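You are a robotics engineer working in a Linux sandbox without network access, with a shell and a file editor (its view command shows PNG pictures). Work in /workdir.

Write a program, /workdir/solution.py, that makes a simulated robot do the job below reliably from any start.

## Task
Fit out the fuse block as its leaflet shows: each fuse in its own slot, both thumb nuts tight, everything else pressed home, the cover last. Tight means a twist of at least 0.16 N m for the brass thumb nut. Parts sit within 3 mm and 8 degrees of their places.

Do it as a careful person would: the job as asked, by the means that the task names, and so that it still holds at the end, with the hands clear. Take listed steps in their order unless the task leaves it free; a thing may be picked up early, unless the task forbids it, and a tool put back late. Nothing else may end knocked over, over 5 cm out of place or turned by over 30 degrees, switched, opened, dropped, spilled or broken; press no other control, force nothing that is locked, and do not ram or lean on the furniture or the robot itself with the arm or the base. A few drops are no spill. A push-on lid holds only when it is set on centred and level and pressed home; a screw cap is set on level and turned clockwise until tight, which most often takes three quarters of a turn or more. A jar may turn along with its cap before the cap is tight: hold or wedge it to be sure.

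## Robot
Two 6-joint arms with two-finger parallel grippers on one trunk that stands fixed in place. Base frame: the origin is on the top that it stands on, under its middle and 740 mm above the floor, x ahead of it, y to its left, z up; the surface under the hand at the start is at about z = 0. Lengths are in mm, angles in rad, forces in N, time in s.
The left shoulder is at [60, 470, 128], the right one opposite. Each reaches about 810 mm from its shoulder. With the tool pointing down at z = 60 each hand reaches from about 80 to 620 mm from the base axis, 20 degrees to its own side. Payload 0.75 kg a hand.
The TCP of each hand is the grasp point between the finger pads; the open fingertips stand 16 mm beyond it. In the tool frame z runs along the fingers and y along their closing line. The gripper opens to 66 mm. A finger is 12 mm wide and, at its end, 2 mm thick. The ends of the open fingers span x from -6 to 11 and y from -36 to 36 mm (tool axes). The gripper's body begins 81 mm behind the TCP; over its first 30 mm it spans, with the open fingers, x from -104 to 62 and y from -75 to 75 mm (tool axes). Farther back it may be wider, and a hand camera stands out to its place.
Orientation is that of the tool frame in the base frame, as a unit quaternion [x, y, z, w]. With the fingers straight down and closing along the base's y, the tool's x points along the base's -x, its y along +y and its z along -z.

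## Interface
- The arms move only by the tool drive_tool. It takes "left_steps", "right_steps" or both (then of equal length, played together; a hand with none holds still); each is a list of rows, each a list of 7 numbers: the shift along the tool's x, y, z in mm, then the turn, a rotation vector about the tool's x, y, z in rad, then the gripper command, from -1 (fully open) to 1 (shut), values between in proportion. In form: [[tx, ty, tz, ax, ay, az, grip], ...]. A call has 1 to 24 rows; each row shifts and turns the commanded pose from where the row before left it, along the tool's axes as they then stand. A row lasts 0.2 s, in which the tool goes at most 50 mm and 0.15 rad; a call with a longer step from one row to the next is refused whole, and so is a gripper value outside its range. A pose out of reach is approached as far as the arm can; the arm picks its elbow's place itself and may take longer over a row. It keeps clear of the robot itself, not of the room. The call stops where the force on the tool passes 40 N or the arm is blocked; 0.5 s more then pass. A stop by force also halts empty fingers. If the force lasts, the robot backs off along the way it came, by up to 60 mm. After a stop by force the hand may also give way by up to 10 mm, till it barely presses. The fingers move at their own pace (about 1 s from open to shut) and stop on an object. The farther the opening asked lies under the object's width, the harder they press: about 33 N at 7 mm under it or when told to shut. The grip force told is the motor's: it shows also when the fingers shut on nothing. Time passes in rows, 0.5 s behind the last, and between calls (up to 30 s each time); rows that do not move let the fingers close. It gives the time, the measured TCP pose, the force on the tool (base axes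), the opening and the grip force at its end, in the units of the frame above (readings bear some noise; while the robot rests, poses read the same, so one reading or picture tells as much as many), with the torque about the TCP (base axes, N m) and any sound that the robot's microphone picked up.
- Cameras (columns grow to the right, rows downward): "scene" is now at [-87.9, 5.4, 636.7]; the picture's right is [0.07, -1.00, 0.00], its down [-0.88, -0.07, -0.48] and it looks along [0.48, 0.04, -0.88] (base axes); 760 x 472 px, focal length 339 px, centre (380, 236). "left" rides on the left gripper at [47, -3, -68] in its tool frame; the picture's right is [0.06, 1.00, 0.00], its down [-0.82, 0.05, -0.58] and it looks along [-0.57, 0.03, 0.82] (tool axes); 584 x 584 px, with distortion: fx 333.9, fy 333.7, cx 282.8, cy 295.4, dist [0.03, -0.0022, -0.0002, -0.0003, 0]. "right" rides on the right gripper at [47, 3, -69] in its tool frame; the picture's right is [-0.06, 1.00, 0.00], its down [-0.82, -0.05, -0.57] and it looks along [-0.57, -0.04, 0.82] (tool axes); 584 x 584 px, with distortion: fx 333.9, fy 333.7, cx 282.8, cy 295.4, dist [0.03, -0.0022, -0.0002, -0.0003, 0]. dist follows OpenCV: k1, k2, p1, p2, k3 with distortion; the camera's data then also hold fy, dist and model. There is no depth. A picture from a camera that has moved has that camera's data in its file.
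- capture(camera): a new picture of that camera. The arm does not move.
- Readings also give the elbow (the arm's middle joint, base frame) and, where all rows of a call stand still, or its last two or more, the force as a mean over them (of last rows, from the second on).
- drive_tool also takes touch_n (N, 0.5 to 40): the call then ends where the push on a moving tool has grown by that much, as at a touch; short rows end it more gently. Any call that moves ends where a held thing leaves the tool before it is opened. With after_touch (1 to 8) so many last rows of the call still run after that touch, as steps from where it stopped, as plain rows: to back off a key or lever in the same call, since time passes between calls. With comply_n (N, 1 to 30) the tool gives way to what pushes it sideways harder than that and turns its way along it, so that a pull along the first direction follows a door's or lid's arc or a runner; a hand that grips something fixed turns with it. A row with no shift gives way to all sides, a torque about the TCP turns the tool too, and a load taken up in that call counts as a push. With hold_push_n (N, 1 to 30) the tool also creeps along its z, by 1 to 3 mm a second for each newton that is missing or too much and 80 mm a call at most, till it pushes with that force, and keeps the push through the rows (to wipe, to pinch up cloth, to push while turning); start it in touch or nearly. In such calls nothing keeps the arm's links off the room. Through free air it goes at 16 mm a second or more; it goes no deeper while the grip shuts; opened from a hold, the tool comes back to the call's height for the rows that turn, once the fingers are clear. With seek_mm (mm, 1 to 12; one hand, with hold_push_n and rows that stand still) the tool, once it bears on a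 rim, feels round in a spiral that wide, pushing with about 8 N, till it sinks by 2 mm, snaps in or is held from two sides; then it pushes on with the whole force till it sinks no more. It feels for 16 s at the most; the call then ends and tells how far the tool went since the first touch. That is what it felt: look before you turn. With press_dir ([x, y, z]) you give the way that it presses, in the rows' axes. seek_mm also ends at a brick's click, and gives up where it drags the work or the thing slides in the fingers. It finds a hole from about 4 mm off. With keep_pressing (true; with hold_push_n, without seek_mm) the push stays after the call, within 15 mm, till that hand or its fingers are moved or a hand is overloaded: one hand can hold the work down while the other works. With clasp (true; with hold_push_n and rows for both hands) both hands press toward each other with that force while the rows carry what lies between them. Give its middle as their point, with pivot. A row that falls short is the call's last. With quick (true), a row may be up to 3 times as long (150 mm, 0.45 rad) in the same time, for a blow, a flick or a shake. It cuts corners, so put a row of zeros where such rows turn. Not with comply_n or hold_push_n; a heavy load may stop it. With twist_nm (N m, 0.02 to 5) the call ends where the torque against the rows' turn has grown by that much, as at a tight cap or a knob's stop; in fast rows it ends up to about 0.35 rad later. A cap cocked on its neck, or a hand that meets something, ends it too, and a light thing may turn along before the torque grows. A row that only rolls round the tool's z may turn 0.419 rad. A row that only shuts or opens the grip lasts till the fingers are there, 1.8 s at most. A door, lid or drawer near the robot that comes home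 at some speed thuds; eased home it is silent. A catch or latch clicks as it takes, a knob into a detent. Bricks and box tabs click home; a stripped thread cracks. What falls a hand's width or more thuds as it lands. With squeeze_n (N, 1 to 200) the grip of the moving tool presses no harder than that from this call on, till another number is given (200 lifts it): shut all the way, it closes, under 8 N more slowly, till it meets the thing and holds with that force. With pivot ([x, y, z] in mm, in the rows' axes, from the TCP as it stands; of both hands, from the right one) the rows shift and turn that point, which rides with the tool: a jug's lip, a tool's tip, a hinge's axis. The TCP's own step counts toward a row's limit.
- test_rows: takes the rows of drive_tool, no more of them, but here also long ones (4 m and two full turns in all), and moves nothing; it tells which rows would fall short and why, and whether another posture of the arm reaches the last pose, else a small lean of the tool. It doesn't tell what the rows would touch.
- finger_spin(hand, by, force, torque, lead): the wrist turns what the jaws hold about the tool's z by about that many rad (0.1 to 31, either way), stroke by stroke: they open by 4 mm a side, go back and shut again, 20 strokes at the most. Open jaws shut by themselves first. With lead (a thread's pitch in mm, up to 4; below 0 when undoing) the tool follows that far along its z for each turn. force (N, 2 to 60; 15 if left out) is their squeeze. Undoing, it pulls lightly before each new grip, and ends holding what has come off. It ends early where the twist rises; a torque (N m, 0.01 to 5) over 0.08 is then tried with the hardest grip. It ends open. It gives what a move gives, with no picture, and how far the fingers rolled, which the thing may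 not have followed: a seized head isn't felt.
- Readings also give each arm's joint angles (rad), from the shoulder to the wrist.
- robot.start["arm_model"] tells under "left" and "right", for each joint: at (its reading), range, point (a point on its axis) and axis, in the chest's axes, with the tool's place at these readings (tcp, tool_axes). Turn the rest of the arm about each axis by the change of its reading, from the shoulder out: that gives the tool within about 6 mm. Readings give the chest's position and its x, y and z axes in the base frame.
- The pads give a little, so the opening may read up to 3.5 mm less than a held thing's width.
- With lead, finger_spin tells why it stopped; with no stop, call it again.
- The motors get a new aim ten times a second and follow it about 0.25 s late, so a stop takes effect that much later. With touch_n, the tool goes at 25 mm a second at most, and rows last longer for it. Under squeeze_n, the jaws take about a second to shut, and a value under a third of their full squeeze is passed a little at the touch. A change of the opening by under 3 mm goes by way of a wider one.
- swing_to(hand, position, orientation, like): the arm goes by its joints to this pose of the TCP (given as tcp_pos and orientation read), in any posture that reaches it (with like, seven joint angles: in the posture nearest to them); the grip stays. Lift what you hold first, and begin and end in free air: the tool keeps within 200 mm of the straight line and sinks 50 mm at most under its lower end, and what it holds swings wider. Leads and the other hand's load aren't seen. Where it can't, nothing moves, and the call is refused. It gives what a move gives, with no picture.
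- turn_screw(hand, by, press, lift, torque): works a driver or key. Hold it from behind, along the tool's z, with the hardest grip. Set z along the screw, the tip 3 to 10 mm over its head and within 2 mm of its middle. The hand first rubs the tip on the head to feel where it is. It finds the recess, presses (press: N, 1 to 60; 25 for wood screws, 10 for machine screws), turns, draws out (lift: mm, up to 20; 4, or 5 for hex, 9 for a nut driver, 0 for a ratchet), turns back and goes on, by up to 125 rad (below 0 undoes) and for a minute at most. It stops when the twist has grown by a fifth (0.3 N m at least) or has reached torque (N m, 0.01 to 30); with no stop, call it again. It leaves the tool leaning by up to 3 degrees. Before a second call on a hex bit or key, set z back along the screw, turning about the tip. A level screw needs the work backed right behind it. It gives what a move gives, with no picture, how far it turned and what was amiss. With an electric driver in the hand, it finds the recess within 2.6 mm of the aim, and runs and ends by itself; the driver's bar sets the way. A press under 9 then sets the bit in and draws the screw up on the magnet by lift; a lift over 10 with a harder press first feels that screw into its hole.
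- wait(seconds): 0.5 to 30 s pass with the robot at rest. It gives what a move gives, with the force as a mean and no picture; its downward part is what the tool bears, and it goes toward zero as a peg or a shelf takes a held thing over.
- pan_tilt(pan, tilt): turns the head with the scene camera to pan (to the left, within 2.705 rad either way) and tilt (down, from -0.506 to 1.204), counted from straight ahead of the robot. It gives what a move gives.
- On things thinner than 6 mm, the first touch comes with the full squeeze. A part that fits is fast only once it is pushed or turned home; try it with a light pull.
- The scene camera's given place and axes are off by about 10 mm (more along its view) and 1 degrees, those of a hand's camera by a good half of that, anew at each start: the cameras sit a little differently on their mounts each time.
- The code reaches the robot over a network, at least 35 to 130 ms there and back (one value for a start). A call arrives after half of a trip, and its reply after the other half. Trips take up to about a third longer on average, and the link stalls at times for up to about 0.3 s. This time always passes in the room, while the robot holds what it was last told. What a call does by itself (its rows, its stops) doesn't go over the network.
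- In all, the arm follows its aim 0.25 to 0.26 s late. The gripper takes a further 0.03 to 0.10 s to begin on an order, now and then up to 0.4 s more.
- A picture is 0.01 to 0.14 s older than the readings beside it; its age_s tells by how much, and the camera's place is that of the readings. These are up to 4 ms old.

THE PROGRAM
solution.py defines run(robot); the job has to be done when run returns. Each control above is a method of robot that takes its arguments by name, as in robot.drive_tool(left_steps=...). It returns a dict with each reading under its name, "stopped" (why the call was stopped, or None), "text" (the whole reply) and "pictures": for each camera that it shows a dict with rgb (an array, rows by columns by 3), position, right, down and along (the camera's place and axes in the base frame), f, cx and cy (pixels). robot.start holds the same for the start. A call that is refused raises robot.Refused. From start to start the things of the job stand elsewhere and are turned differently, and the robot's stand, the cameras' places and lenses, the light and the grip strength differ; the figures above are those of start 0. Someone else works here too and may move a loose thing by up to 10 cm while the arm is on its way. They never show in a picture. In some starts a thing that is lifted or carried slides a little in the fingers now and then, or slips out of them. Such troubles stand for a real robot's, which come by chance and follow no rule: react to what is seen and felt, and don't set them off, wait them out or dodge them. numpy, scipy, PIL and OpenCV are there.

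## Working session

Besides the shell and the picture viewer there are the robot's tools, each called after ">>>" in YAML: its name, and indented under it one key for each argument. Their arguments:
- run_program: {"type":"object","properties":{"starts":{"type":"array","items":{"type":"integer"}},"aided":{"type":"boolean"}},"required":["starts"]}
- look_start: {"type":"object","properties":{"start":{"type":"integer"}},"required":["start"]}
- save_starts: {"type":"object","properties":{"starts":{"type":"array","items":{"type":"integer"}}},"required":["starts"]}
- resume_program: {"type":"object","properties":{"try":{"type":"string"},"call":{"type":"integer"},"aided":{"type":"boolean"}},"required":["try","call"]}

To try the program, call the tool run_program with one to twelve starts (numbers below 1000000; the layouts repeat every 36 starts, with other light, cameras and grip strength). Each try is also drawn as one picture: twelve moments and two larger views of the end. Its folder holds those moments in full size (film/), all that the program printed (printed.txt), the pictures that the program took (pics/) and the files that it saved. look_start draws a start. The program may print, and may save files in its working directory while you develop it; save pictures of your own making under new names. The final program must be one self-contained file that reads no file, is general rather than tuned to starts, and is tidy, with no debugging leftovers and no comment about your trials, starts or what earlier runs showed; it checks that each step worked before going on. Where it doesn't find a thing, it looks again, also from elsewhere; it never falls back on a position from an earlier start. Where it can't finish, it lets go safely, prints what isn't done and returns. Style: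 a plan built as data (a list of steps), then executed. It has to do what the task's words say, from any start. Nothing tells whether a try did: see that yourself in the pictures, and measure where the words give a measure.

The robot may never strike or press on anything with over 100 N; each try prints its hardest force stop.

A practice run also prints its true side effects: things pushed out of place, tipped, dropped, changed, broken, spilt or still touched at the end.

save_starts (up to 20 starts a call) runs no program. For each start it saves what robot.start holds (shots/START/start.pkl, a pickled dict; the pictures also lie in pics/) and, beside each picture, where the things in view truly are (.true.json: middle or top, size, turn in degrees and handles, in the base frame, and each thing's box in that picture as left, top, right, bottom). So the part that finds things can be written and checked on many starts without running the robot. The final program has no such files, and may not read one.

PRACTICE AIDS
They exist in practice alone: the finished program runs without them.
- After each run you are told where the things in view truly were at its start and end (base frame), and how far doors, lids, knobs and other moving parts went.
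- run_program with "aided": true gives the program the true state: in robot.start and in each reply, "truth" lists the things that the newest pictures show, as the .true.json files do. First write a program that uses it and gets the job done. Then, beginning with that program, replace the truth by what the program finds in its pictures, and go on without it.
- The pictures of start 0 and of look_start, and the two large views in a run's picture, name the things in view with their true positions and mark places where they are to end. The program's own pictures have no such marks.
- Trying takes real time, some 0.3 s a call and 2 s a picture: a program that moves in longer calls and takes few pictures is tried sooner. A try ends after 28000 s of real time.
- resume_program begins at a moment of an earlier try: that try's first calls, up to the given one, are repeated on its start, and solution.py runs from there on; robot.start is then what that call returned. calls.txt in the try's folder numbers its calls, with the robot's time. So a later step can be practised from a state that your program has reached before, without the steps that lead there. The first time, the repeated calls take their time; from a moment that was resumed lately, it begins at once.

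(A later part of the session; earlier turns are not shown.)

>>> run_program:
  starts: [8,9,10,11,12,138,87,88,58,48]
  aided: true

```text
start 8: the program ran to its end; ended at 1864 s after 592 calls; force stops 0; side effects: none; picture: runs/033_start8/film.png
truly, at the start (base frame, mm): main fuse strip middle [49.0, -276.0, 7.0], turned 36.0 degrees; orange fuse middle [380.0, 313.0, 3.0], turned -87.0 degrees; red fuse middle [81.0, 338.0, 3.0], turned 55.0 degrees; blue fuse middle [317.0, -37.0, 3.0], turned -79.0 degrees; white fuse middle [101.0, 24.0, 3.0], turned -44.0 degrees; green fuse middle [375.0, 99.0, 3.0], turned 82.0 degrees; black relay middle [385.0, 182.0, 18.0], turned 86.0 degrees; silver flasher can middle [3.0, 114.0, 22.0], turned 160.0 degrees; brass thumb nut middle [175.0, -402.0, 7.0], turned 66.0 degrees; red stud boot middle [305.0, -134.0, 7.0], turned 140.0 degrees; brass thumb nut middle [153.0, -353.0, 7.0], turned 146.0 degrees; red stud boot middle [136.0, -302.0, 7.0], turned -146.0 degrees; clear cover middle [327.0, -410.0, 48.0], turned -78.0 degrees; fuse rest middle [220.0, 205.0, 7.0], turned -90.0 degrees
truly, at the end (base frame, mm): main fuse strip middle [504.0, -575.0, 7.0], turned 1.0 degrees; orange fuse middle [380.0, 313.0, 3.0], turned -87.0 degrees; red fuse middle [81.0, 338.0, 3.0], turned 55.0 degrees; blue fuse middle [317.0, -37.0, 3.0], turned -79.0 degrees; yellow fuse middle [63.0, -58.0, 3.0], turned -95.0 degrees; white fuse middle [101.0, 24.0, 3.0], turned -44.0 degrees; green fuse middle [375.0, 99.0, 3.0], turned 82.0 degrees; black relay middle [323.0, 40.0, 18.0], turned 31.0 degrees; black relay middle [93.0, 88.0, 18.0], turned -175.0 degrees; silver flasher can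 middle [346.0, -131.0, 22.0], turned -80.0 degrees; brass thumb nut middle [503.0, -449.0, 7.0], turned -80.0 degrees; red stud boot middle [347.0, -220.0, 7.0], turned 180.0 degrees; red stud boot middle [136.0, -302.0, 7.0], turned -146.0 degrees; clear cover middle [327.0, -410.0, 48.0], turned -79.0 degrees; leaflet middle [519.0, 30.0, 133.0], turned -89.0 degrees; fuse rest middle [220.0, 205.0, 7.0], turned -90.0 degrees

start 9: the program ran to its end; ended at 2201 s after 576 calls; force stops 0; side effects: none; picture: runs/033_start9/film.png
truly, at the start (base frame, mm): main fuse strip middle [122.0, -125.0, 7.0], turned -172.0 degrees; orange fuse middle [315.0, 421.0, 3.0], turned -32.0 degrees; red fuse middle [158.0, 247.0, 3.0], turned 107.0 degrees; yellow fuse middle [485.0, 204.0, 3.0], turned -47.0 degrees; white fuse middle [206.0, 307.0, 3.0], turned -81.0 degrees; green fuse middle [305.0, 108.0, 3.0], turned 167.0 degrees; black relay middle [435.0, 76.0, 18.0], turned 3.0 degrees; black relay middle [379.0, -4.0, 18.0], turned 155.0 degrees; silver flasher can middle [113.0, 16.0, 22.0], turned -48.0 degrees; brass thumb nut middle [461.0, -11.0, 7.0], turned 28.0 degrees; brass thumb nut middle [417.0, -112.0, 7.0], turned 30.0 degrees; red stud boot middle [397.0, -198.0, 7.0], turned -96.0 degrees; clear cover middle [546.0, -241.0, 48.0], turned -27.0 degrees; fuse rest middle [320.0, 255.0, 7.0], turned -90.0 degrees; leaflet middle [622.0, 118.0, 133.0], turned -93.0 degrees
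truly, at the end (base frame, mm): main fuse strip middle [112.0, -148.0, 9.0], turned -166.0 degrees; red fuse middle [158.0, 247.0, 3.0], turned 107.0 degrees; yellow fuse middle [485.0, 204.0, 3.0], turned -47.0 degrees; white fuse middle [206.0, 307.0, 3.0], turned -81.0 degrees; black relay middle [435.0, 76.0, 18.0], turned 3.0 degrees; black relay middle [379.0, -4.0, 18.0], turned 155.0 degrees; silver flasher can middle [113.0, 16.0, 22.0], turned -48.0 degrees; brass thumb nut middle [461.0, -11.0, 7.0], turned 28.0 degrees; red stud boot middle [287.0, -406.0, 7.0], turned 38.0 degrees; brass thumb nut middle [417.0, -112.0, 7.0], turned 30.0 degrees; red stud boot middle [397.0, -198.0, 7.0], turned -96.0 degrees; clear cover middle [546.0, -241.0, 48.0], turned -27.0 degrees; fuse rest middle [320.0, 255.0, 7.0], turned -90.0 degrees
TIMEOUT

start 10: the program ran to its end; ended at 2013 s after 686 calls; force stops 0; side effects: none; picture: runs/033_start10/film.png
truly, at the start (base frame, mm): main fuse strip middle [182.0, -268.0, 7.0], turned -145.0 degrees; orange fuse middle [354.0, 437.0, 3.0], turned 19.0 degrees; red fuse middle [149.0, 37.0, 3.0], turned -171.0 degrees; blue fuse middle [450.0, 203.0, 3.0], turned -71.0 degrees; yellow fuse middle [424.0, 19.0, 3.0], turned -19.0 degrees; white fuse middle [139.0, 118.0, 3.0], turned -166.0 degrees; green fuse middle [390.0, 17.0, 3.0], turned 51.0 degrees; black relay middle [179.0, 376.0, 18.0], turned -49.0 degrees; black relay middle [454.0, 302.0, 18.0], turned -11.0 degrees; silver flasher can middle [486.0, 65.0, 22.0], turned -164.0 degrees; brass thumb nut middle [458.0, -164.0, 7.0], turned -130.0 degrees; red stud boot middle [530.0, -388.0, 7.0], turned 143.0 degrees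; brass thumb nut middle [183.0, -197.0, 7.0], turned -105.0 degrees; red stud boot middle [461.0, -102.0, 7.0], turned 104.0 degrees; clear cover middle [412.0, -317.0, 48.0], turned -80.0 degrees; fuse rest middle [320.0, 255.0, 7.0], turned -90.0 degrees
truly, at the end (base frame, mm): main fuse strip middle [485.0, -535.0, 7.0], turned 179.0 degrees; orange fuse middle [354.0, 437.0, 3.0], turned 19.0 degrees; red fuse middle [149.0, 37.0, 3.0], turned -171.0 degrees; blue fuse middle [318.0, 7.0, 43.0], turned 92.0 degrees; yellow fuse middle [424.0, 19.0, 3.0], turned -19.0 degrees; white fuse middle [139.0, 118.0, 3.0], turned -166.0 degrees; green fuse middle [390.0, 17.0, 3.0], turned 51.0 degrees; black relay middle [179.0, 376.0, 18.0], turned -49.0 degrees; black relay middle [454.0, 302.0, 18.0], turned -11.0 degrees; silver flasher can middle [91.0, -86.0, 22.0], turned -53.0 degrees; brass thumb nut middle [164.0, -41.0, 7.0], turned 98.0 degrees; red stud boot middle [530.0, -388.0, 7.0], turned 143.0 degrees; brass thumb nut middle [173.0, -182.0, 7.0], turned -107.0 degrees; red stud boot middle [344.0, -526.0, 7.0], turned -11.0 degrees; clear cover middle [412.0, -317.0, 48.0], turned -80.0 degrees; fuse rest middle [320.0, 255.0, 7.0], turned -90.0 degrees

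start 11: the program ran to its end; ended at 2208 s after 679 calls; force stops 0; side effects: none; picture: runs/033_start11/film.png
truly, at the start (base frame, mm): main fuse strip middle [393.0, -142.0, 7.0], turned -28.0 degrees; orange fuse middle [106.0, -6.0, 3.0], turned -1.0 degrees; red fuse middle [123.0, 184.0, 3.0], turned 98.0 degrees; blue fuse middle [377.0, 391.0, 3.0], turned 131.0 degrees; yellow fuse middle [393.0, -62.0, 3.0], turned 35.0 degrees; white fuse middle [391.0, -17.0, 3.0], turned -112.0 degrees; green fuse middle [31.0, 297.0, 3.0], turned 144.0 degrees; black relay middle [350.0, 30.0, 18.0], turned 99.0 degrees; black relay middle [385.0, 80.0, 18.0], turned 170.0 degrees; silver flasher can middle [328.0, -126.0, 22.0], turned 37.0 degrees; brass thumb nut middle [214.0, -296.0, 7.0], turned -136.0 degrees; red stud boot middle [424.0, -310.0, 7.0], turned 117.0 degrees; brass thumb nut middle [60.0, -323.0, 7.0], turned 60.0 degrees; red stud boot middle [274.0, -342.0, 7.0], turned -80.0 degrees; clear cover middle [508.0, -455.0, 48.0], turned -167.0 degrees; fuse rest middle [270.0, 205.0, 7.0], turned -90.0 degrees
truly, at the end (base frame, mm): main fuse strip middle [394.0, -310.0, 10.0], turned 29.0 degrees; orange fuse middle [106.0, -6.0, 3.0], turned -1.0 degrees; red fuse middle [123.0, 184.0, 3.0], turned 98.0 degrees; blue fuse middle [377.0, 391.0, 3.0], turned 131.0 degrees; yellow fuse middle [393.0, -62.0, 3.0], turned 35.0 degrees; white fuse middle [391.0, -17.0, 3.0], turned -112.0 degrees; green fuse middle [31.0, 297.0, 3.0], turned 144.0 degrees; black relay middle [350.0, 30.0, 18.0], turned 99.0 degrees; black relay middle [385.0, 80.0, 18.0], turned 170.0 degrees; silver flasher can middle [298.0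, -578.0, 22.0], turned 126.0 degrees; brass thumb nut middle [116.0, 67.0, 7.0], turned -141.0 degrees; red stud boot middle [109.0, -82.0, 7.0], turned -84.0 degrees; brass thumb nut middle [60.0, -323.0, 7.0], turned 60.0 degrees; red stud boot middle [274.0, -342.0, 7.0], turned -80.0 degrees; clear cover middle [508.0, -455.0, 48.0], turned -167.0 degrees; leaflet middle [554.0, -48.0, 133.0], turned -84.0 degrees
TIMEOUT

start 12: the program ran to its end; ended at 766 s after 326 calls; force stops 0; side effects: none; picture: runs/033_start12/film.png
truly, at the start (base frame, mm): main fuse strip middle [282.0, -193.0, 7.0], turned 30.0 degrees; orange fuse middle [530.0, 470.0, 3.0], turned -111.0 degrees; red fuse middle [484.0, 254.0, 3.0], turned 178.0 degrees; blue fuse middle [413.0, 294.0, 3.0], turned -144.0 degrees; yellow fuse middle [427.0, 227.0, 3.0], turned -10.0 degrees; green fuse middle [441.0, 142.0, 3.0], turned 175.0 degrees; black relay middle [209.0, 174.0, 18.0], turned 39.0 degrees; black relay middle [381.0, 114.0, 18.0], turned 98.0 degrees; silver flasher can middle [84.0, 109.0, 22.0], turned 145.0 degrees; brass thumb nut middle [464.0, -95.0, 7.0], turned 53.0 degrees; red stud boot middle [215.0, -263.0, 7.0], turned -70.0 degrees; brass thumb nut middle [417.0, -37.0, 7.0], turned 122.0 degrees; red stud boot middle [597.0, -235.0, 7.0], turned -102.0 degrees; clear cover middle [400.0, -228.0, 48.0], turned -90.0 degrees; fuse rest middle [320.0, 355.0, 7.0], turned -90.0 degrees; leaflet middle [612.0, 178.0, 133.0], turned -89.0 degrees
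truly, at the end (base frame, mm): main fuse strip middle [160.0, -26.0, 7.0], turned -91.0 degrees; orange fuse middle [530.0, 470.0, 3.0], turned -111.0 degrees; red fuse middle [484.0, 254.0, 3.0], turned 178.0 degrees; blue fuse middle [413.0, 294.0, 3.0], turned -144.0 degrees; yellow fuse middle [316.0, 96.0, 43.0], turned 117.0 degrees; green fuse middle [441.0, 142.0, 3.0], turned 175.0 degrees; black relay middle [209.0, 174.0, 18.0], turned 39.0 degrees; black relay middle [381.0, 114.0, 18.0], turned 98.0 degrees; brass thumb nut middle [153.0, -96.0, 7.0], turned -153.0 degrees; red stud boot middle [263.0, -270.0, 7.0], turned 116.0 degrees; brass thumb nut middle [502.0, 141.0, 7.0], turned -65.0 degrees; red stud boot middle [89.0, -81.0, 7.0], turned 44.0 degrees; clear cover middle [400.0, -228.0, 48.0], turned -90.0 degrees; fuse rest middle [320.0, 355.0, 7.0], turned -90.0 degrees; leaflet middle [612.0, 178.0, 133.0], turned -89.0 degrees

start 138: the program ran to its end; ended at 666 s after 275 calls; force stops 0; side effects: none; picture: runs/033_start138/film.png
truly, at the start (base frame, mm): main fuse strip middle [121.0, -324.0, 7.0], turned 149.0 degrees; orange fuse middle [501.0, 299.0, 3.0], turned -117.0 degrees; red fuse middle [126.0, 370.0, 3.0], turned 64.0 degrees; blue fuse middle [479.0, 72.0, 3.0], turned -74.0 degrees; yellow fuse middle [28.0, 205.0, 3.0], turned 127.0 degrees; white fuse middle [234.0, -23.0, 18.0], turned 178.0 degrees; green fuse middle [190.0, 1.0, 3.0], turned 50.0 degrees; black relay middle [86.0, 291.0, 18.0], turned 103.0 degrees; black relay middle [427.0, 20.0, 18.0], turned 17.0 degrees; silver flasher can middle [468.0, 170.0, 22.0], turned -117.0 degrees; brass thumb nut middle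 [228.0, -282.0, 7.0], turned 6.0 degrees; red stud boot middle [309.0, -439.0, 7.0], turned -45.0 degrees; brass thumb nut middle [234.0, -217.0, 7.0], turned 9.0 degrees; red stud boot middle [302.0, -190.0, 7.0], turned -151.0 degrees; clear cover middle [456.0, -354.0, 48.0], turned 76.0 degrees; fuse rest middle [320.0, 255.0, 7.0], turned -90.0 degrees
truly, at the end (base frame, mm): main fuse strip middle [121.0, -324.0, 7.0], turned 149.0 degrees; orange fuse middle [501.0, 299.0, 3.0], turned -117.0 degrees; red fuse middle [70.0, 335.0, 3.0], turned 64.0 degrees; blue fuse middle [479.0, 72.0, 3.0], turned -74.0 degrees; yellow fuse middle [28.0, 205.0, 3.0], turned 127.0 degrees; white fuse middle [271.0, -84.0, 43.0], turned 90.0 degrees; green fuse middle [190.0, 1.0, 3.0], turned 50.0 degrees; black relay middle [86.0, 291.0, 18.0], turned 103.0 degrees; black relay middle [427.0, 20.0, 18.0], turned 17.0 degrees; silver flasher can middle [468.0, 170.0, 22.0], turned -117.0 degrees; brass thumb nut middle [228.0, -282.0, 7.0], turned 6.0 degrees; red stud boot middle [309.0, -439.0, 7.0], turned -45.0 degrees; brass thumb nut middle [234.0, -217.0, 7.0], turned 9.0 degrees; red stud boot middle [302.0, -190.0, 7.0], turned -151.0 degrees; clear cover middle [456.0, -354.0, 48.0], turned 76.0 degrees; fuse rest middle [320.0, 255.0, 7.0], turned -90.0 degrees
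Setback: the fingers do not get down beside the white fuse.
Setback: the fingers do not get down beside the red fuse.
Setback: the fingers do not get down beside the red fuse.
Setback: the fingers do not get down beside the red fuse.
Setback: the fingers do not get down beside the red fuse.
Setback: the fingers do not get down beside the red fuse.
Setback: the fingers stand 11.8 mm apart on the red fuse.
Setback: the red fuse is not where it was seen.
Stopped: the red fuse is not in after 7 attempts. Not fitted: red fuse at (-24, 76).

start 87: the program ran to its end; ended at 1956 s after 1055 calls; force stops 0; side effects: none; picture: runs/033_start87/film.png
truly, at the start (base frame, mm): main fuse strip middle [462.0, -107.0, 7.0], turned -4.0 degrees; orange fuse middle [423.0, -24.0, 3.0], turned -36.0 degrees; red fuse middle [176.0, 415.0, 3.0], turned 108.0 degrees; blue fuse middle [198.0, 36.0, 3.0], turned 10.0 degrees; yellow fuse middle [415.0, 457.0, 3.0], turned 109.0 degrees; white fuse middle [194.0, 270.0, 3.0], turned -49.0 degrees; green fuse middle [198.0, 326.0, 3.0], turned -21.0 degrees; black relay middle [444.0, 128.0, 18.0], turned -14.0 degrees; black relay middle [473.0, 352.0, 18.0], turned 170.0 degrees; silver flasher can middle [122.0, 66.0, 22.0], turned -164.0 degrees; red stud boot middle [283.0, -231.0, 7.0], turned 160.0 degrees; brass thumb nut middle [407.0, -126.0, 7.0], turned -119.0 degrees; clear cover middle [402.0, -294.0, 48.0], turned 99.0 degrees; fuse rest middle [320.0, 255.0, 7.0], turned -90.0 degrees; leaflet middle [619.0, 83.0, 133.0], turned -91.0 degrees
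truly, at the end (base frame, mm): main fuse strip middle [294.0, -119.0, 50.0], turned -90.0 degrees; orange fuse middle [271.0, -15.0, 43.0], turned -90.0 degrees; red fuse middle [271.0, 31.0, 43.0], turned -90.0 degrees; blue fuse middle [271.0, -61.0, 43.0], turned -90.0 degrees; yellow fuse middle [271.0, 8.0, 43.0], turned -90.0 degrees; white fuse middle [271.0, -84.0, 43.0], turned -90.0 degrees; green fuse middle [271.0, -38.0, 43.0], turned -90.0 degrees; black relay middle [317.0, 24.0, 49.0], turned 90.0 degrees; black relay middle [317.0, -20.0, 49.0], turned 0.0 degrees; silver flasher can middle [317.0, -66.0, 52.0], turned -90.0 degrees; brass thumb nut middle [323.0, -118.0, 51.0], turned -103.0 degrees; red stud boot middle [323.0, -118.0, 66.0], turned 78.0 degrees; brass thumb nut middle [267.0, -118.0, 51.0], turned 57.0 degrees; red stud boot middle [267.0, -118.0, 66.0], turned 174.0 degrees; clear cover middle [295.0, -45.0, 62.0], turned -90.0 degrees; fuse rest middle [320.0, 255.0, 7.0], turned -90.0 degrees
The block is fitted out.

start 88: the program ran to its end; ended at 1064 s after 555 calls; force stops 0; side effects: none; picture: runs/033_start88/film.png
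truly, at the start (base frame, mm): main fuse strip middle [210.0, -285.0, 7.0], turned 77.0 degrees; orange fuse middle [378.0, 183.0, 3.0], turned -78.0 degrees; red fuse middle [352.0, 56.0, 3.0], turned 87.0 degrees; blue fuse middle [416.0, 276.0, 3.0], turned -42.0 degrees; yellow fuse middle [377.0, -56.0, 3.0], turned 164.0 degrees; white fuse middle [164.0, -192.0, 7.0], turned -1.0 degrees; green fuse middle [386.0, 96.0, 3.0], turned -173.0 degrees; black relay middle [428.0, 183.0, 18.0], turned 85.0 degrees; black relay middle [146.0, 100.0, 18.0], turned 33.0 degrees; silver flasher can middle [398.0, 4.0, 22.0], turned 125.0 degrees; brass thumb nut middle [138.0, -287.0, 7.0], turned 28.0 degrees; red stud boot middle [154.0, -351.0, 7.0], turned 101.0 degrees; brass thumb nut middle [58.0, -333.0, 7.0], turned 27.0 degrees; red stud boot middle [113.0, -335.0, 7.0], turned -118.0 degrees; clear cover middle [394.0, -285.0, 48.0], turned -102.0 degrees; fuse rest middle [270.0, 205.0, 7.0], turned -90.0 degrees
truly, at the end (base frame, mm): main fuse strip middle [244.0, -168.0, 50.0], turned 88.0 degrees; orange fuse middle [378.0, 183.0, 3.0], turned -78.0 degrees; red fuse middle [352.0, 56.0, 3.0], turned 87.0 degrees; blue fuse middle [416.0, 276.0, 3.0], turned -42.0 degrees; yellow fuse middle [377.0, -56.0, 3.0], turned 164.0 degrees; white fuse middle [164.0, -192.0, 7.0], turned -1.0 degrees; green fuse middle [386.0, 96.0, 3.0], turned -173.0 degrees; black relay middle [428.0, 183.0, 18.0], turned 85.0 degrees; black relay middle [146.0, 100.0, 18.0], turned 33.0 degrees; silver flasher can middle [398.0, 4.0, 22.0], turned 125.0 degrees; brass thumb nut middle [273.0, -168.0, 51.0], turned -60.0 degrees; red stud boot middle [126.0, -427.0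, 7.0], turned 97.0 degrees; brass thumb nut middle [217.0, -168.0, 51.0], turned -66.0 degrees; red stud boot middle [273.0, -168.0, 66.0], turned 162.0 degrees; clear cover middle [394.0, -285.0, 48.0], turned -102.0 degrees; fuse rest middle [270.0, 205.0, 7.0], turned -90.0 degrees
Setback: the stud boot is not where it was seen.
Setback: no stud boot is to be seen.
Stopped: no stud boot is to be seen. Not fitted: stud boot at (-28, -73); white fuse at (-24, -39); blue fuse at (-24, -16); green fuse at (-24, 7); orange fuse at (-24, 30); yellow fuse at (-24, 53); red fuse at (-24, 76); relay at (22, 69); relay at (22, 25); flasher at (22, -21); cover at (0, 0).

start 58: the program ran to its end; ended at 1841 s after 988 calls; force stops 0; side effects: none; picture: runs/033_start58/film.png
truly, at the start (base frame, mm): main fuse strip middle [459.0, 104.0, 7.0], turned 106.0 degrees; orange fuse middle [420.0, 317.0, 3.0], turned 146.0 degrees; red fuse middle [188.0, 116.0, 3.0], turned 104.0 degrees; yellow fuse middle [182.0, 155.0, 3.0], turned 172.0 degrees; white fuse middle [440.0, 254.0, 3.0], turned -108.0 degrees; green fuse middle [452.0, 166.0, 3.0], turned 65.0 degrees; black relay middle [333.0, 196.0, 18.0], turned -128.0 degrees; black relay middle [421.0, 523.0, 18.0], turned -123.0 degrees; silver flasher can middle [202.0, 366.0, 22.0], turned 94.0 degrees; brass thumb nut middle [121.0, -108.0, 7.0], turned -61.0 degrees; red stud boot middle [268.0, -174.0, 7.0], turned -82.0 degrees; red stud boot middle [563.0, -186.0, 7.0], turned -73.0 degrees; clear cover middle [429.0, -93.0, 48.0], turned -88.0 degrees; fuse rest middle [320.0, 355.0, 7.0], turned -90.0 degrees; leaflet middle [618.0, 142.0, 133.0], turned -89.0 degrees
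truly, at the end (base frame, mm): main fuse strip middle [294.0, -18.0, 50.0], turned 88.0 degrees; orange fuse middle [271.0, 85.0, 43.0], turned -90.0 degrees; red fuse middle [271.0, 131.0, 43.0], turned -90.0 degrees; blue fuse middle [271.0, 39.0, 43.0], turned -90.0 degrees; yellow fuse middle [271.0, 108.0, 43.0], turned -90.0 degrees; white fuse middle [271.0, 16.0, 43.0], turned -90.0 degrees; green fuse middle [271.0, 62.0, 43.0], turned -90.0 degrees; black relay middle [317.0, 80.0, 48.0], turned -180.0 degrees; black relay middle [317.0, 124.0, 48.0], turned 90.0 degrees; silver flasher can middle [317.0, 33.0, 52.0], turned 89.0 degrees; brass thumb nut middle [267.0, -18.0, 51.0], turned 27.0 degrees; red stud boot middle [267.0, -18.0, 66.0], turned 142.0 degrees; clear cover middle [295.0, 55.0, 62.0], turned -90.0 degrees; fuse rest middle [320.0, 355.0, 7.0], turned -90.0 degrees; leaflet middle [618.0, 142.0, 133.0], turned -89.0 degrees
Setback: the stud boot is not where it was seen.
Setback: the white fuse has given way in the fingers.
The block is fitted out.

start 48: the program ran to its end; ended at 1178 s after 616 calls; force stops 0; side effects: none; picture: runs/033_start48/film.png
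truly, at the start (base frame, mm): main fuse strip middle [282.0, -193.0, 7.0], turned 30.0 degrees; orange fuse middle [530.0, 470.0, 3.0], turned -111.0 degrees; red fuse middle [484.0, 254.0, 3.0], turned 178.0 degrees; blue fuse middle [413.0, 294.0, 3.0], turned -144.0 degrees; yellow fuse middle [427.0, 227.0, 3.0], turned -10.0 degrees; green fuse middle [441.0, 142.0, 3.0], turned 175.0 degrees; black relay middle [209.0, 174.0, 18.0], turned 39.0 degrees; black relay middle [381.0, 114.0, 18.0], turned 98.0 degrees; brass thumb nut middle [464.0, -95.0, 7.0], turned 53.0 degrees; red stud boot middle [215.0, -263.0, 7.0], turned -70.0 degrees; brass thumb nut middle [417.0, -37.0, 7.0], turned 122.0 degrees; red stud boot middle [597.0, -235.0, 7.0], turned -102.0 degrees; clear cover middle [400.0, -228.0, 48.0], turned -90.0 degrees; fuse rest middle [320.0, 355.0, 7.0], turned -90.0 degrees; leaflet middle [612.0, 178.0, 133.0], turned -89.0 degrees
truly, at the end (base frame, mm): main fuse strip middle [294.0, -18.0, 50.0], turned 88.0 degrees; orange fuse middle [530.0, 470.0, 3.0], turned -111.0 degrees; red fuse middle [484.0, 254.0, 3.0], turned 178.0 degrees; blue fuse middle [413.0, 294.0, 3.0], turned -144.0 degrees; yellow fuse middle [427.0, 227.0, 3.0], turned -10.0 degrees; white fuse middle [89.0, 356.0, 3.0], turned 75.0 degrees; green fuse middle [441.0, 142.0, 3.0], turned 175.0 degrees; black relay middle [209.0, 174.0, 18.0], turned 39.0 degrees; black relay middle [381.0, 114.0, 18.0], turned 98.0 degrees; silver flasher can middle [84.0, 109.0, 22.0], turned 145.0 degrees; brass thumb nut middle [267.0, -18.0, 51.0], turned -65.0 degrees; red stud boot middle [323.0, -18.0, 66.0], turned 66.0 degrees; brass thumb nut middle [323.0,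 -18.0, 51.0], turned 92.0 degrees; red stud boot middle [267.0, -18.0, 66.0], turned -57.0 degrees; clear cover middle [400.0, -228.0, 48.0], turned -90.0 degrees; fuse rest middle [320.0, 355.0, 7.0], turned -90.0 degrees
Setback: no hand gets at the white fuse.
Setback: no hand gets at the white fuse.
Setback: no hand gets at the white fuse.
Setback: no hand gets at the white fuse.
Setback: no hand gets at the white fuse.
Setback: no hand gets at the white fuse.
Setback: no hand gets at the white fuse.
Stopped: the white fuse is not in after 7 attempts. Not fitted: white fuse at (-24, -39); blue fuse at (-24, -16); green fuse at (-24, 7); orange fuse at (-24, 30); yellow fuse at (-24, 53); red fuse at (-24, 76); relay at (22, 69); relay at (22, 25); flasher at (22, -21); cover at (0, 0).
```

```bash
cd /workdir; ls; wc -l src/*; cat only.json; cat build.sh
```

```text
build.sh
dev
mont.py
only.json
only.json.off
pics
runs
shots
solution.py
src
src_032
src_old
start0
view
   90 src/p1_base.py
  248 src/p2_arm.py
  306 src/p3_vision.py
  118 src/p4_shapes.py
  133 src/p5_room.py
   71 src/p6_parts.py
  121 src/p7_search.py
  277 src/p8_bench.py
  131 src/p9_grasp.py
  366 src/pa_job.py
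 1861 total
{"8": ["drop", "flasher", "main", "thumb", "stud", "flasher"], "9": ["drop", "main", "flasher", "stud", "thumb", "relay"], "10": ["drop", "thumb", "flasher", "main", "stud", "blue"],
 "11": ["drop", "stud", "thumb", "flasher", "main", "white"], "12": ["drop", "flasher", "stud", "main", "thumb", "yellow"], "138": ["red", "white"]}
#!/bin/bash
# build.sh        -> dev/fb.py only;  build.sh dev -> also solution.py with harness;  build.sh final -> tidy solution.py
cd /workdir; python3 - "$1" <<'PY'
import glob,sys
src='\n\n'.join(open(f).read() for f in sorted(glob.glob('/workdir/src/p*.py')))
dev=src+'\n\n'+open('/workdir/dev/harness.py').read()
open('/workdir/dev/fb.py','w').write(dev)
final=''.join(l for l in src.splitlines(True) if '#DBG' not in l)
open('/workdir/dev/final.py','w').write(final)
compile(dev,'dev','exec'); compile(final,'final','exec')
if sys.argv[1]=='dev': open('/workdir/solution.py','w').write(dev)
if sys.argv[1]=='final': open('/workdir/solution.py','w').write(final)
PY
```

```bash
cd /workdir; cat src/p1_base.py src/p2_arm.py
```

```text
"""Fit out the fuse block: strip, thumb nuts, boots, fuses, relays, flasher, cover.

Lengths are in mm and angles in rad. A pose is a 4 x 4 matrix, in the base frame unless its name says otherwise.
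"""
from contextlib import suppress
from dataclasses import dataclass, replace
from functools import cached_property, partial
from itertools import product

import cv2
import numpy as np
from scipy.spatial.transform import Rotation

cv2.setNumThreads(1)
PI = np.pi
DEG = PI / 180


class Setback(Exception):
    """A step did not work out; the message says what was seen or felt."""


class Lost(Setback):
    """A part is not found, wherever the hands look."""


# ---------------------------------------------------------------- poses

def shift(x=0.0, y=0.0, z=0.0):
    pose = np.eye(4)
    pose[:3, 3] = x, y, z
    return pose


def turn(x=0.0, y=0.0, z=0.0):
    pose = np.eye(4)
    pose[:3, :3] = cv2.Rodrigues(np.array([x, y, z], float))[0]
    return pose


def inv(pose):
    out = np.eye(4)
    out[:3, :3] = pose[:3, :3].T
    out[:3, 3] = -pose[:3, 3] @ pose[:3, :3]
    return out


def apply(pose, points):
    return np.asarray(points, float) @ pose[:3, :3].T + pose[:3, 3]


def rotvec(pose):
    return Rotation.from_matrix(pose[:3, :3]).as_rotvec()


def nudge(pose, step):
    """The pose shifted by step[:3] and turned about its own origin by step[3:], both along the outer axes."""
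    out = turn(*step[3:]) @ pose
    out[:3, 3] = pose[:3, 3] + step[:3]
    return out


def gap(start, end):
    """The step for which nudge(start, step) is end."""
    return np.r_[end[:3, 3] - start[:3, 3], rotvec(end[:3, :3] @ start[:3, :3].T)]


def heading(pose):
    return np.arctan2(pose[1, 0], pose[0, 0])


def wrap(angle, period=2 * PI):
    return (angle + period / 2) % period - period / 2


def norm(vectors):
    return np.sqrt(np.einsum("...i,...i", vectors, vectors))


def apart(a, b):
    return norm((a - b)[..., :2])


def jacobian(function, x, step=1e-2):
    value = function(x)
    return value, np.array([function(x + step * unit) - value for unit in np.eye(len(x))]).T / step


DOWN = turn(y=PI)
LEVER = np.array([1, 1, 1, 200, 200, 200.0])   # weighs shifts against turns
# ---------------------------------------------------------------- arm

MOVING_JOINTS = [0, 1, 3, 4, 5, 6]
UPPER_ARM = np.array([59.55, 0, 300.0])
FOREARM = 300.0
HAND_LENGTH = 199.7
FULL_OPENING = 66.0
FOOT, FOOT_BULGE = 122, 138   # how near to its axis an arm lets its fingers come, on the table and higher up
STIFFNESS = np.array([43, 265, 227, 10, 37, 10.4]) * 1000   # of the joints, N mm a rad


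class Chain:
    """Kinematics of one arm: waist, shoulder, elbow and a spherical wrist."""

    def __init__(self, model, chest):
        self.shoulder = np.array(model["point"][1]) + chest
        self.sense = np.sign(model["axis"][0][2])
        self.limits = np.array(model["range"])[MOVING_JOINTS]

    def frames(self, q):
        """The frames of waist, shoulder, elbow, forearm roll, wrist, hand roll and TCP."""
        steps = (shift(*self.shoulder) @ turn(z=self.sense * q[0]), turn(y=q[1]), shift(*UPPER_ARM) @ turn(y=q[2]),
                 shift(z=FOREARM) @ turn(z=self.sense * q[3]), turn(y=q[4]), turn(z=self.sense * q[5]),
                 shift(z=HAND_LENGTH))
        frames = [steps[0]]
        for step in steps[1:]:
            frames.append(frames[-1] @ step)
        return frames

    def pose(self, q):
        return self.frames(q)[-1]

    def jacobian(self, q):
        frames = self.frames(q)
        axes = np.array([f[:3, 2] * self.sense if j in (0, 3, 5) else f[:3, 1] for j, f in enumerate(frames[:6])])
        levers = frames[6][:3, 3] - np.array([f[:3, 3] for f in frames[:6]])
        return np.vstack([np.cross(axes, levers).T, axes.T])

    def solve(self, pose):
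        """Joint angles for the pose, with the elbow up and the wrist bent down; None if out of reach."""
        wrist = apply(pose, [0, 0, -HAND_LENGTH]) - self.shoulder
        upper, span = norm(UPPER_ARM), norm(wrist)
        if not 150 < span < upper + FOREARM - 10:
            return None
        azimuth = np.arctan2(wrist[1], wrist[0])
        slope = np.arctan2(norm(wrist[:2]), wrist[2])
        shoulder = (slope - np.arccos((upper ** 2 + span ** 2 - FOREARM ** 2) / (2 * upper * span))
                    - np.arctan2(UPPER_ARM[0], UPPER_ARM[2]))
        forearm = slope + np.arccos((FOREARM ** 2 + span ** 2 - upper ** 2) / (2 * FOREARM * span))
        rest = (turn(z=azimuth) @ turn(y=forearm)).T @ pose
        return np.array([self.sense * azimuth, shoulder, forearm - shoulder, self.sense * np.arctan2(rest[1, 2], rest[0, 2]),
                         np.arccos(np.clip(rest[2, 2], -1, 1)), self.sense * np.arctan2(rest[2, 1], -rest[2, 0])])


class Arm:
    """One arm with its hand camera. q holds the motors' readings; the true joints lie at q + offsets."""

    def __init__(self, robot, side):
        self.robot, self.side = robot, side
        start = robot.start
        self.chain = Chain(start["arm_model"][side], np.array([0, 0, round(start["chest position"][2])]))
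        self.offsets = np.zeros(6)
        self.lag = np.zeros(6)   # aim minus reading, for each joint
        self.bias = np.zeros(6)   # what the lag has been beyond the expected
        self.adrift = True       # whether the lag is only guessed, as after a stop
        self.grip = -1.0
        self.sounds = ""   # all that was heard since this was last emptied
        self.read(start)
        self.given_mount = inv(self.chain.pose(self.q)) @ given_pose(start["pictures"][side])
        self.mount = self.given_mount
        self.table_colour = None   # as this hand's camera sees it

    def read(self, reply):
        read_pose = shift(*reply[self.side + "_tcp_pos"])
        read_pose[:3, :3] = Rotation.from_quat(reply[self.side + "_orientation"]).as_matrix()
        q = np.array(reply[self.side + "_joint angles"])[MOVING_JOINTS]
        weights = np.array([15, 15, 15, 1500, 1500, 1500])   # the pose's reading refines the joints' coarser ones
        matrix = np.vstack([self.chain.jacobian(q) * weights[:, None], 1000 * np.eye(6)])
        wanted = np.r_[gap(self.chain.pose(q), read_pose) * weights, np.zeros(6)]
        self.q = q + np.linalg.lstsq(matrix, wanted, rcond=None)[0]
        self.opening = reply[self.side + "_opening"]
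        self.sounds += str(reply.get("heard", ""))
        self.reply = reply  #DBG

    def pose(self, q=None):
        return self.chain.pose((self.q if q is None else q) + self.offsets)

    def solve(self, pose):
        """The readings at which the hand has the pose; None if it is out of reach or beyond a joint's range."""
        q = self.chain.solve(pose)
        return None if q is None or self.leeway(q - self.offsets) < 0.03 else q - self.offsets

    def leeway(self, q):
        """How far the posture is from the joints' limits, from a folded elbow and from a straight wrist."""
        return min(np.min(q - self.chain.limits[:, 0]), np.min(self.chain.limits[:, 1] - q), 2.65 - q[2], q[4] - 0.1)

    def nearest(self, pose):
        """The readings for the pose, which is drawn toward the middle of the arm's range till it is in reach."""
        outward = (pose[:3, 3] - self.chain.shoulder) * [1, 1, 0]
        for pull in np.linspace(0, 350 - norm(outward), 20):
            q = self.solve(shift(*outward / norm(outward) * pull) @ pose)
            if q is not None:
                return q
        return None

    def from_foot(self, pose, opening):
        """How far the nearer finger stands from the axis of the arm's foot."""
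        return apart(apply(pose, [[0, -opening / 2, 0], [0, opening / 2, 0]]), self.chain.shoulder).min()

    def upward(self, pose):
        """The way up from the pose, for a mm of height. Near the arm's foot it leads outward too."""
        outward = (pose[:3, 3] - self.chain.shoulder) * [1, 1, 0]
        return outward / norm(outward) * np.clip((FOOT_BULGE + 30 - norm(outward)) / 20, 0, 0.7) + [0, 0, 1]

    def lifted(self, pose, height):
        near = np.clip(100 - pose[2, 3], 0, min(height, 60))
        return shift(*self.upward(pose) * near + [0, 0, height - near]) @ pose

    def look(self):
        return View(self.robot.capture(camera=self.side)["pictures"][self.side], self, self.q)

    def rows(self, aims):
        """Rows that lead the commanded pose through the given joint aims."""
        rows, last = [], self.q + self.lag
        for aim in aims:
            if len(rows) and np.abs(aim - last).max() < 1e-6:
                continue
            for count in range(1, 60):
                poses = [self.chain.pose(last + (aim - last) * i / count) for i in range(count + 1)]
                steps = [inv(a) @ b for a, b in zip(poses, poses[1:])]
                if all(norm(s[:3, 3]) < 45 and norm(rotvec(s)) < 0.145 for s in steps):
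                    break
            rows += [[*map(float, s[:3, 3]), *map(float, rotvec(s)), self.grip] for s in steps]
            last = aim
        return rows

    def drive(self, aims, rest=0, **options):
        """Goes through the aims, then rests for some rows. Gives the reason for a stop, or None."""
        rows = self.rows(aims) + [[0.0] * 6 + [self.grip]] * rest
        return self.play(rows, aims[-1] if len(aims) else self.q + self.lag, **options)

    def play(self, rows, aim, **options):
        for first in range(0, len(rows), 24):
            reply = self.robot.drive_tool(**{self.side + "_steps": rows[first:first + 24]}, **options)
            self.read(reply)
            if reply["stopped"]:
                self.lose_aim()
                return reply["stopped"]
        self.lag = aim - self.q
        return None

    def lose_aim(self):
        self.bias, self.adrift = np.zeros(6), True
        self.lag = self.expected_lag(self.q, 0)

    def set_opening(self, opening, **options):
        self.grip = float(np.clip(1 - 2 * opening / FULL_OPENING, -1, 1))
        return self.drive([], rest=1, **options)

    def expected_lag(self, q, direction):
        """How far each joint trails its aim: by its sag, and by its friction in the direction of travel."""
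        reach = norm((self.chain.frames(q)[4][:3, 3] - self.chain.shoulder)[:2])
        sag = np.array([0, -0.047 * reach, -10.5, 0, 0, 0])
        friction = np.array([4.5, 0.028 * reach, 9.0, 2.5, 2.0, 4.0])
        return (sag + friction * direction) / 1000 + self.bias

    def swing(self, q):
        """Goes to the joint angles by the joints, which also makes the commanded pose known."""
        self.bias = np.zeros(6)
        aim = q + self.expected_lag(q, 0)
        pose = self.chain.pose(aim)
        try:
            self.read(self.robot.swing_to(hand=self.side, position=pose[:3, 3].tolist(),
                                          orientation=Rotation.from_matrix(pose[:3, :3]).as_quat().tolist(),
                                          like=np.insert(aim, 2, 0).tolist()))
            self.lag, self.adrift = aim - self.q, False
        except self.robot.Refused:
            self.lose_aim()

    def move(self, pose, speed=25.0, learn=True):
        """One steady move to the pose, leading each joint by its lag."""
        goal = self.nearest(pose)
        if goal is None or np.abs(goal - self.q).max() > 1:
            raise Setback(f"the {self.side} arm is at the end of its range")
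        before, way = self.q, goal - self.q
        direction = np.sign(way) * (np.abs(way) > [0.001, 0.0015, 0.002, 0.002, 0.002, 0.004])
        lead = self.expected_lag(goal, direction)
        count = int(np.clip(norm(gap(self.pose(), pose) * LEVER) / (0.2 * speed) + 1.5, 1, 20))
        self.check(self.drive([before + lead + way * i / count for i in range(count + 1)]))
        if learn:
            self.bias += 0.5 * np.abs(direction) * np.clip(goal - self.q, -0.01, 0.01)

    def rise(self, height):
        self.move(self.lifted(self.pose(), height), 70, learn=False)

    def miss(self, pose):
        """How far the TCP lies from the pose, the height counting less."""
        return norm((self.pose() - pose)[:3, 3] * [1, 1, 0.3])

    def settle(self, pose, tolerance=1.1):
        """Moves through free air to the pose, and again while the TCP lies beyond the tolerance."""
        for count in range(6):
            if self.adrift:
                self.swing(self.q)
            self.move(pose)
            if self.miss(pose) < (tolerance if count < 2 else 2.2):
                return
            self.adrift = self.miss(pose) > 5
        raise Setback(f"the {self.side} hand does not settle where it is sent")

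    def press(self, force):
        """Bears down where the tool stands, beyond the joints' friction."""
        load = self.chain.jacobian(self.q)[2] * -force / STIFFNESS
        self.drive([self.q + load + self.expected_lag(self.q, np.array([0, 1, 0, 0, 0, 0]) * (force > 0))], rest=1)

    def seek(self, force, width):
        """Feels round for a hole below, and pushes into it."""
        if not self.drive([], 2, hold_push_n=force, seek_mm=width, press_dir=(-self.pose()[2, :3]).tolist()):
            self.swing(self.q)

    def roll(self, angle, step, **options):
        """Rolls the tool about its z in rows of that step. Gives the reason for a stop, or None."""
        count = int(abs(angle) / step) + 1
        aim = self.q + self.lag + np.eye(6)[5] * angle * self.chain.sense
        return self.play([[0.0] * 5 + [float(angle / count), self.grip]] * count, aim, **options)

    def follow(self, path, rest=1):
        """Travels through the postures."""
        if self.adrift:
            self.swing(self.q)
        self.bias = np.zeros(6)
        self.check(self.drive([q + self.expected_lag(q, 0) for q in path], rest))
        if self.miss(self.pose(path[-1])) > 40:
            note("fell far short", self.side, gap(self.pose(), self.pose(path[-1])), path[-1])  #DBG
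            self.lose_aim()
            raise Setback(f"the {self.side} arm falls short")
        if norm(gap(self.pose(), self.pose(path[-1])) * LEVER) > 20:
            note("fell short", self.side, gap(self.pose(), self.pose(path[-1])), path[-1])  #DBG
            self.swing(path[-1])

    @property
    def snapped(self):
        """Whether a part was heard to snap in, and not to pop out after that."""
        return self.sounds.rfind("snap") > self.sounds.rfind("pop")

    def check(self, stop):
        if stop:
            raise Setback(f"the {self.side} arm {stop.split(';')[0]}")
```

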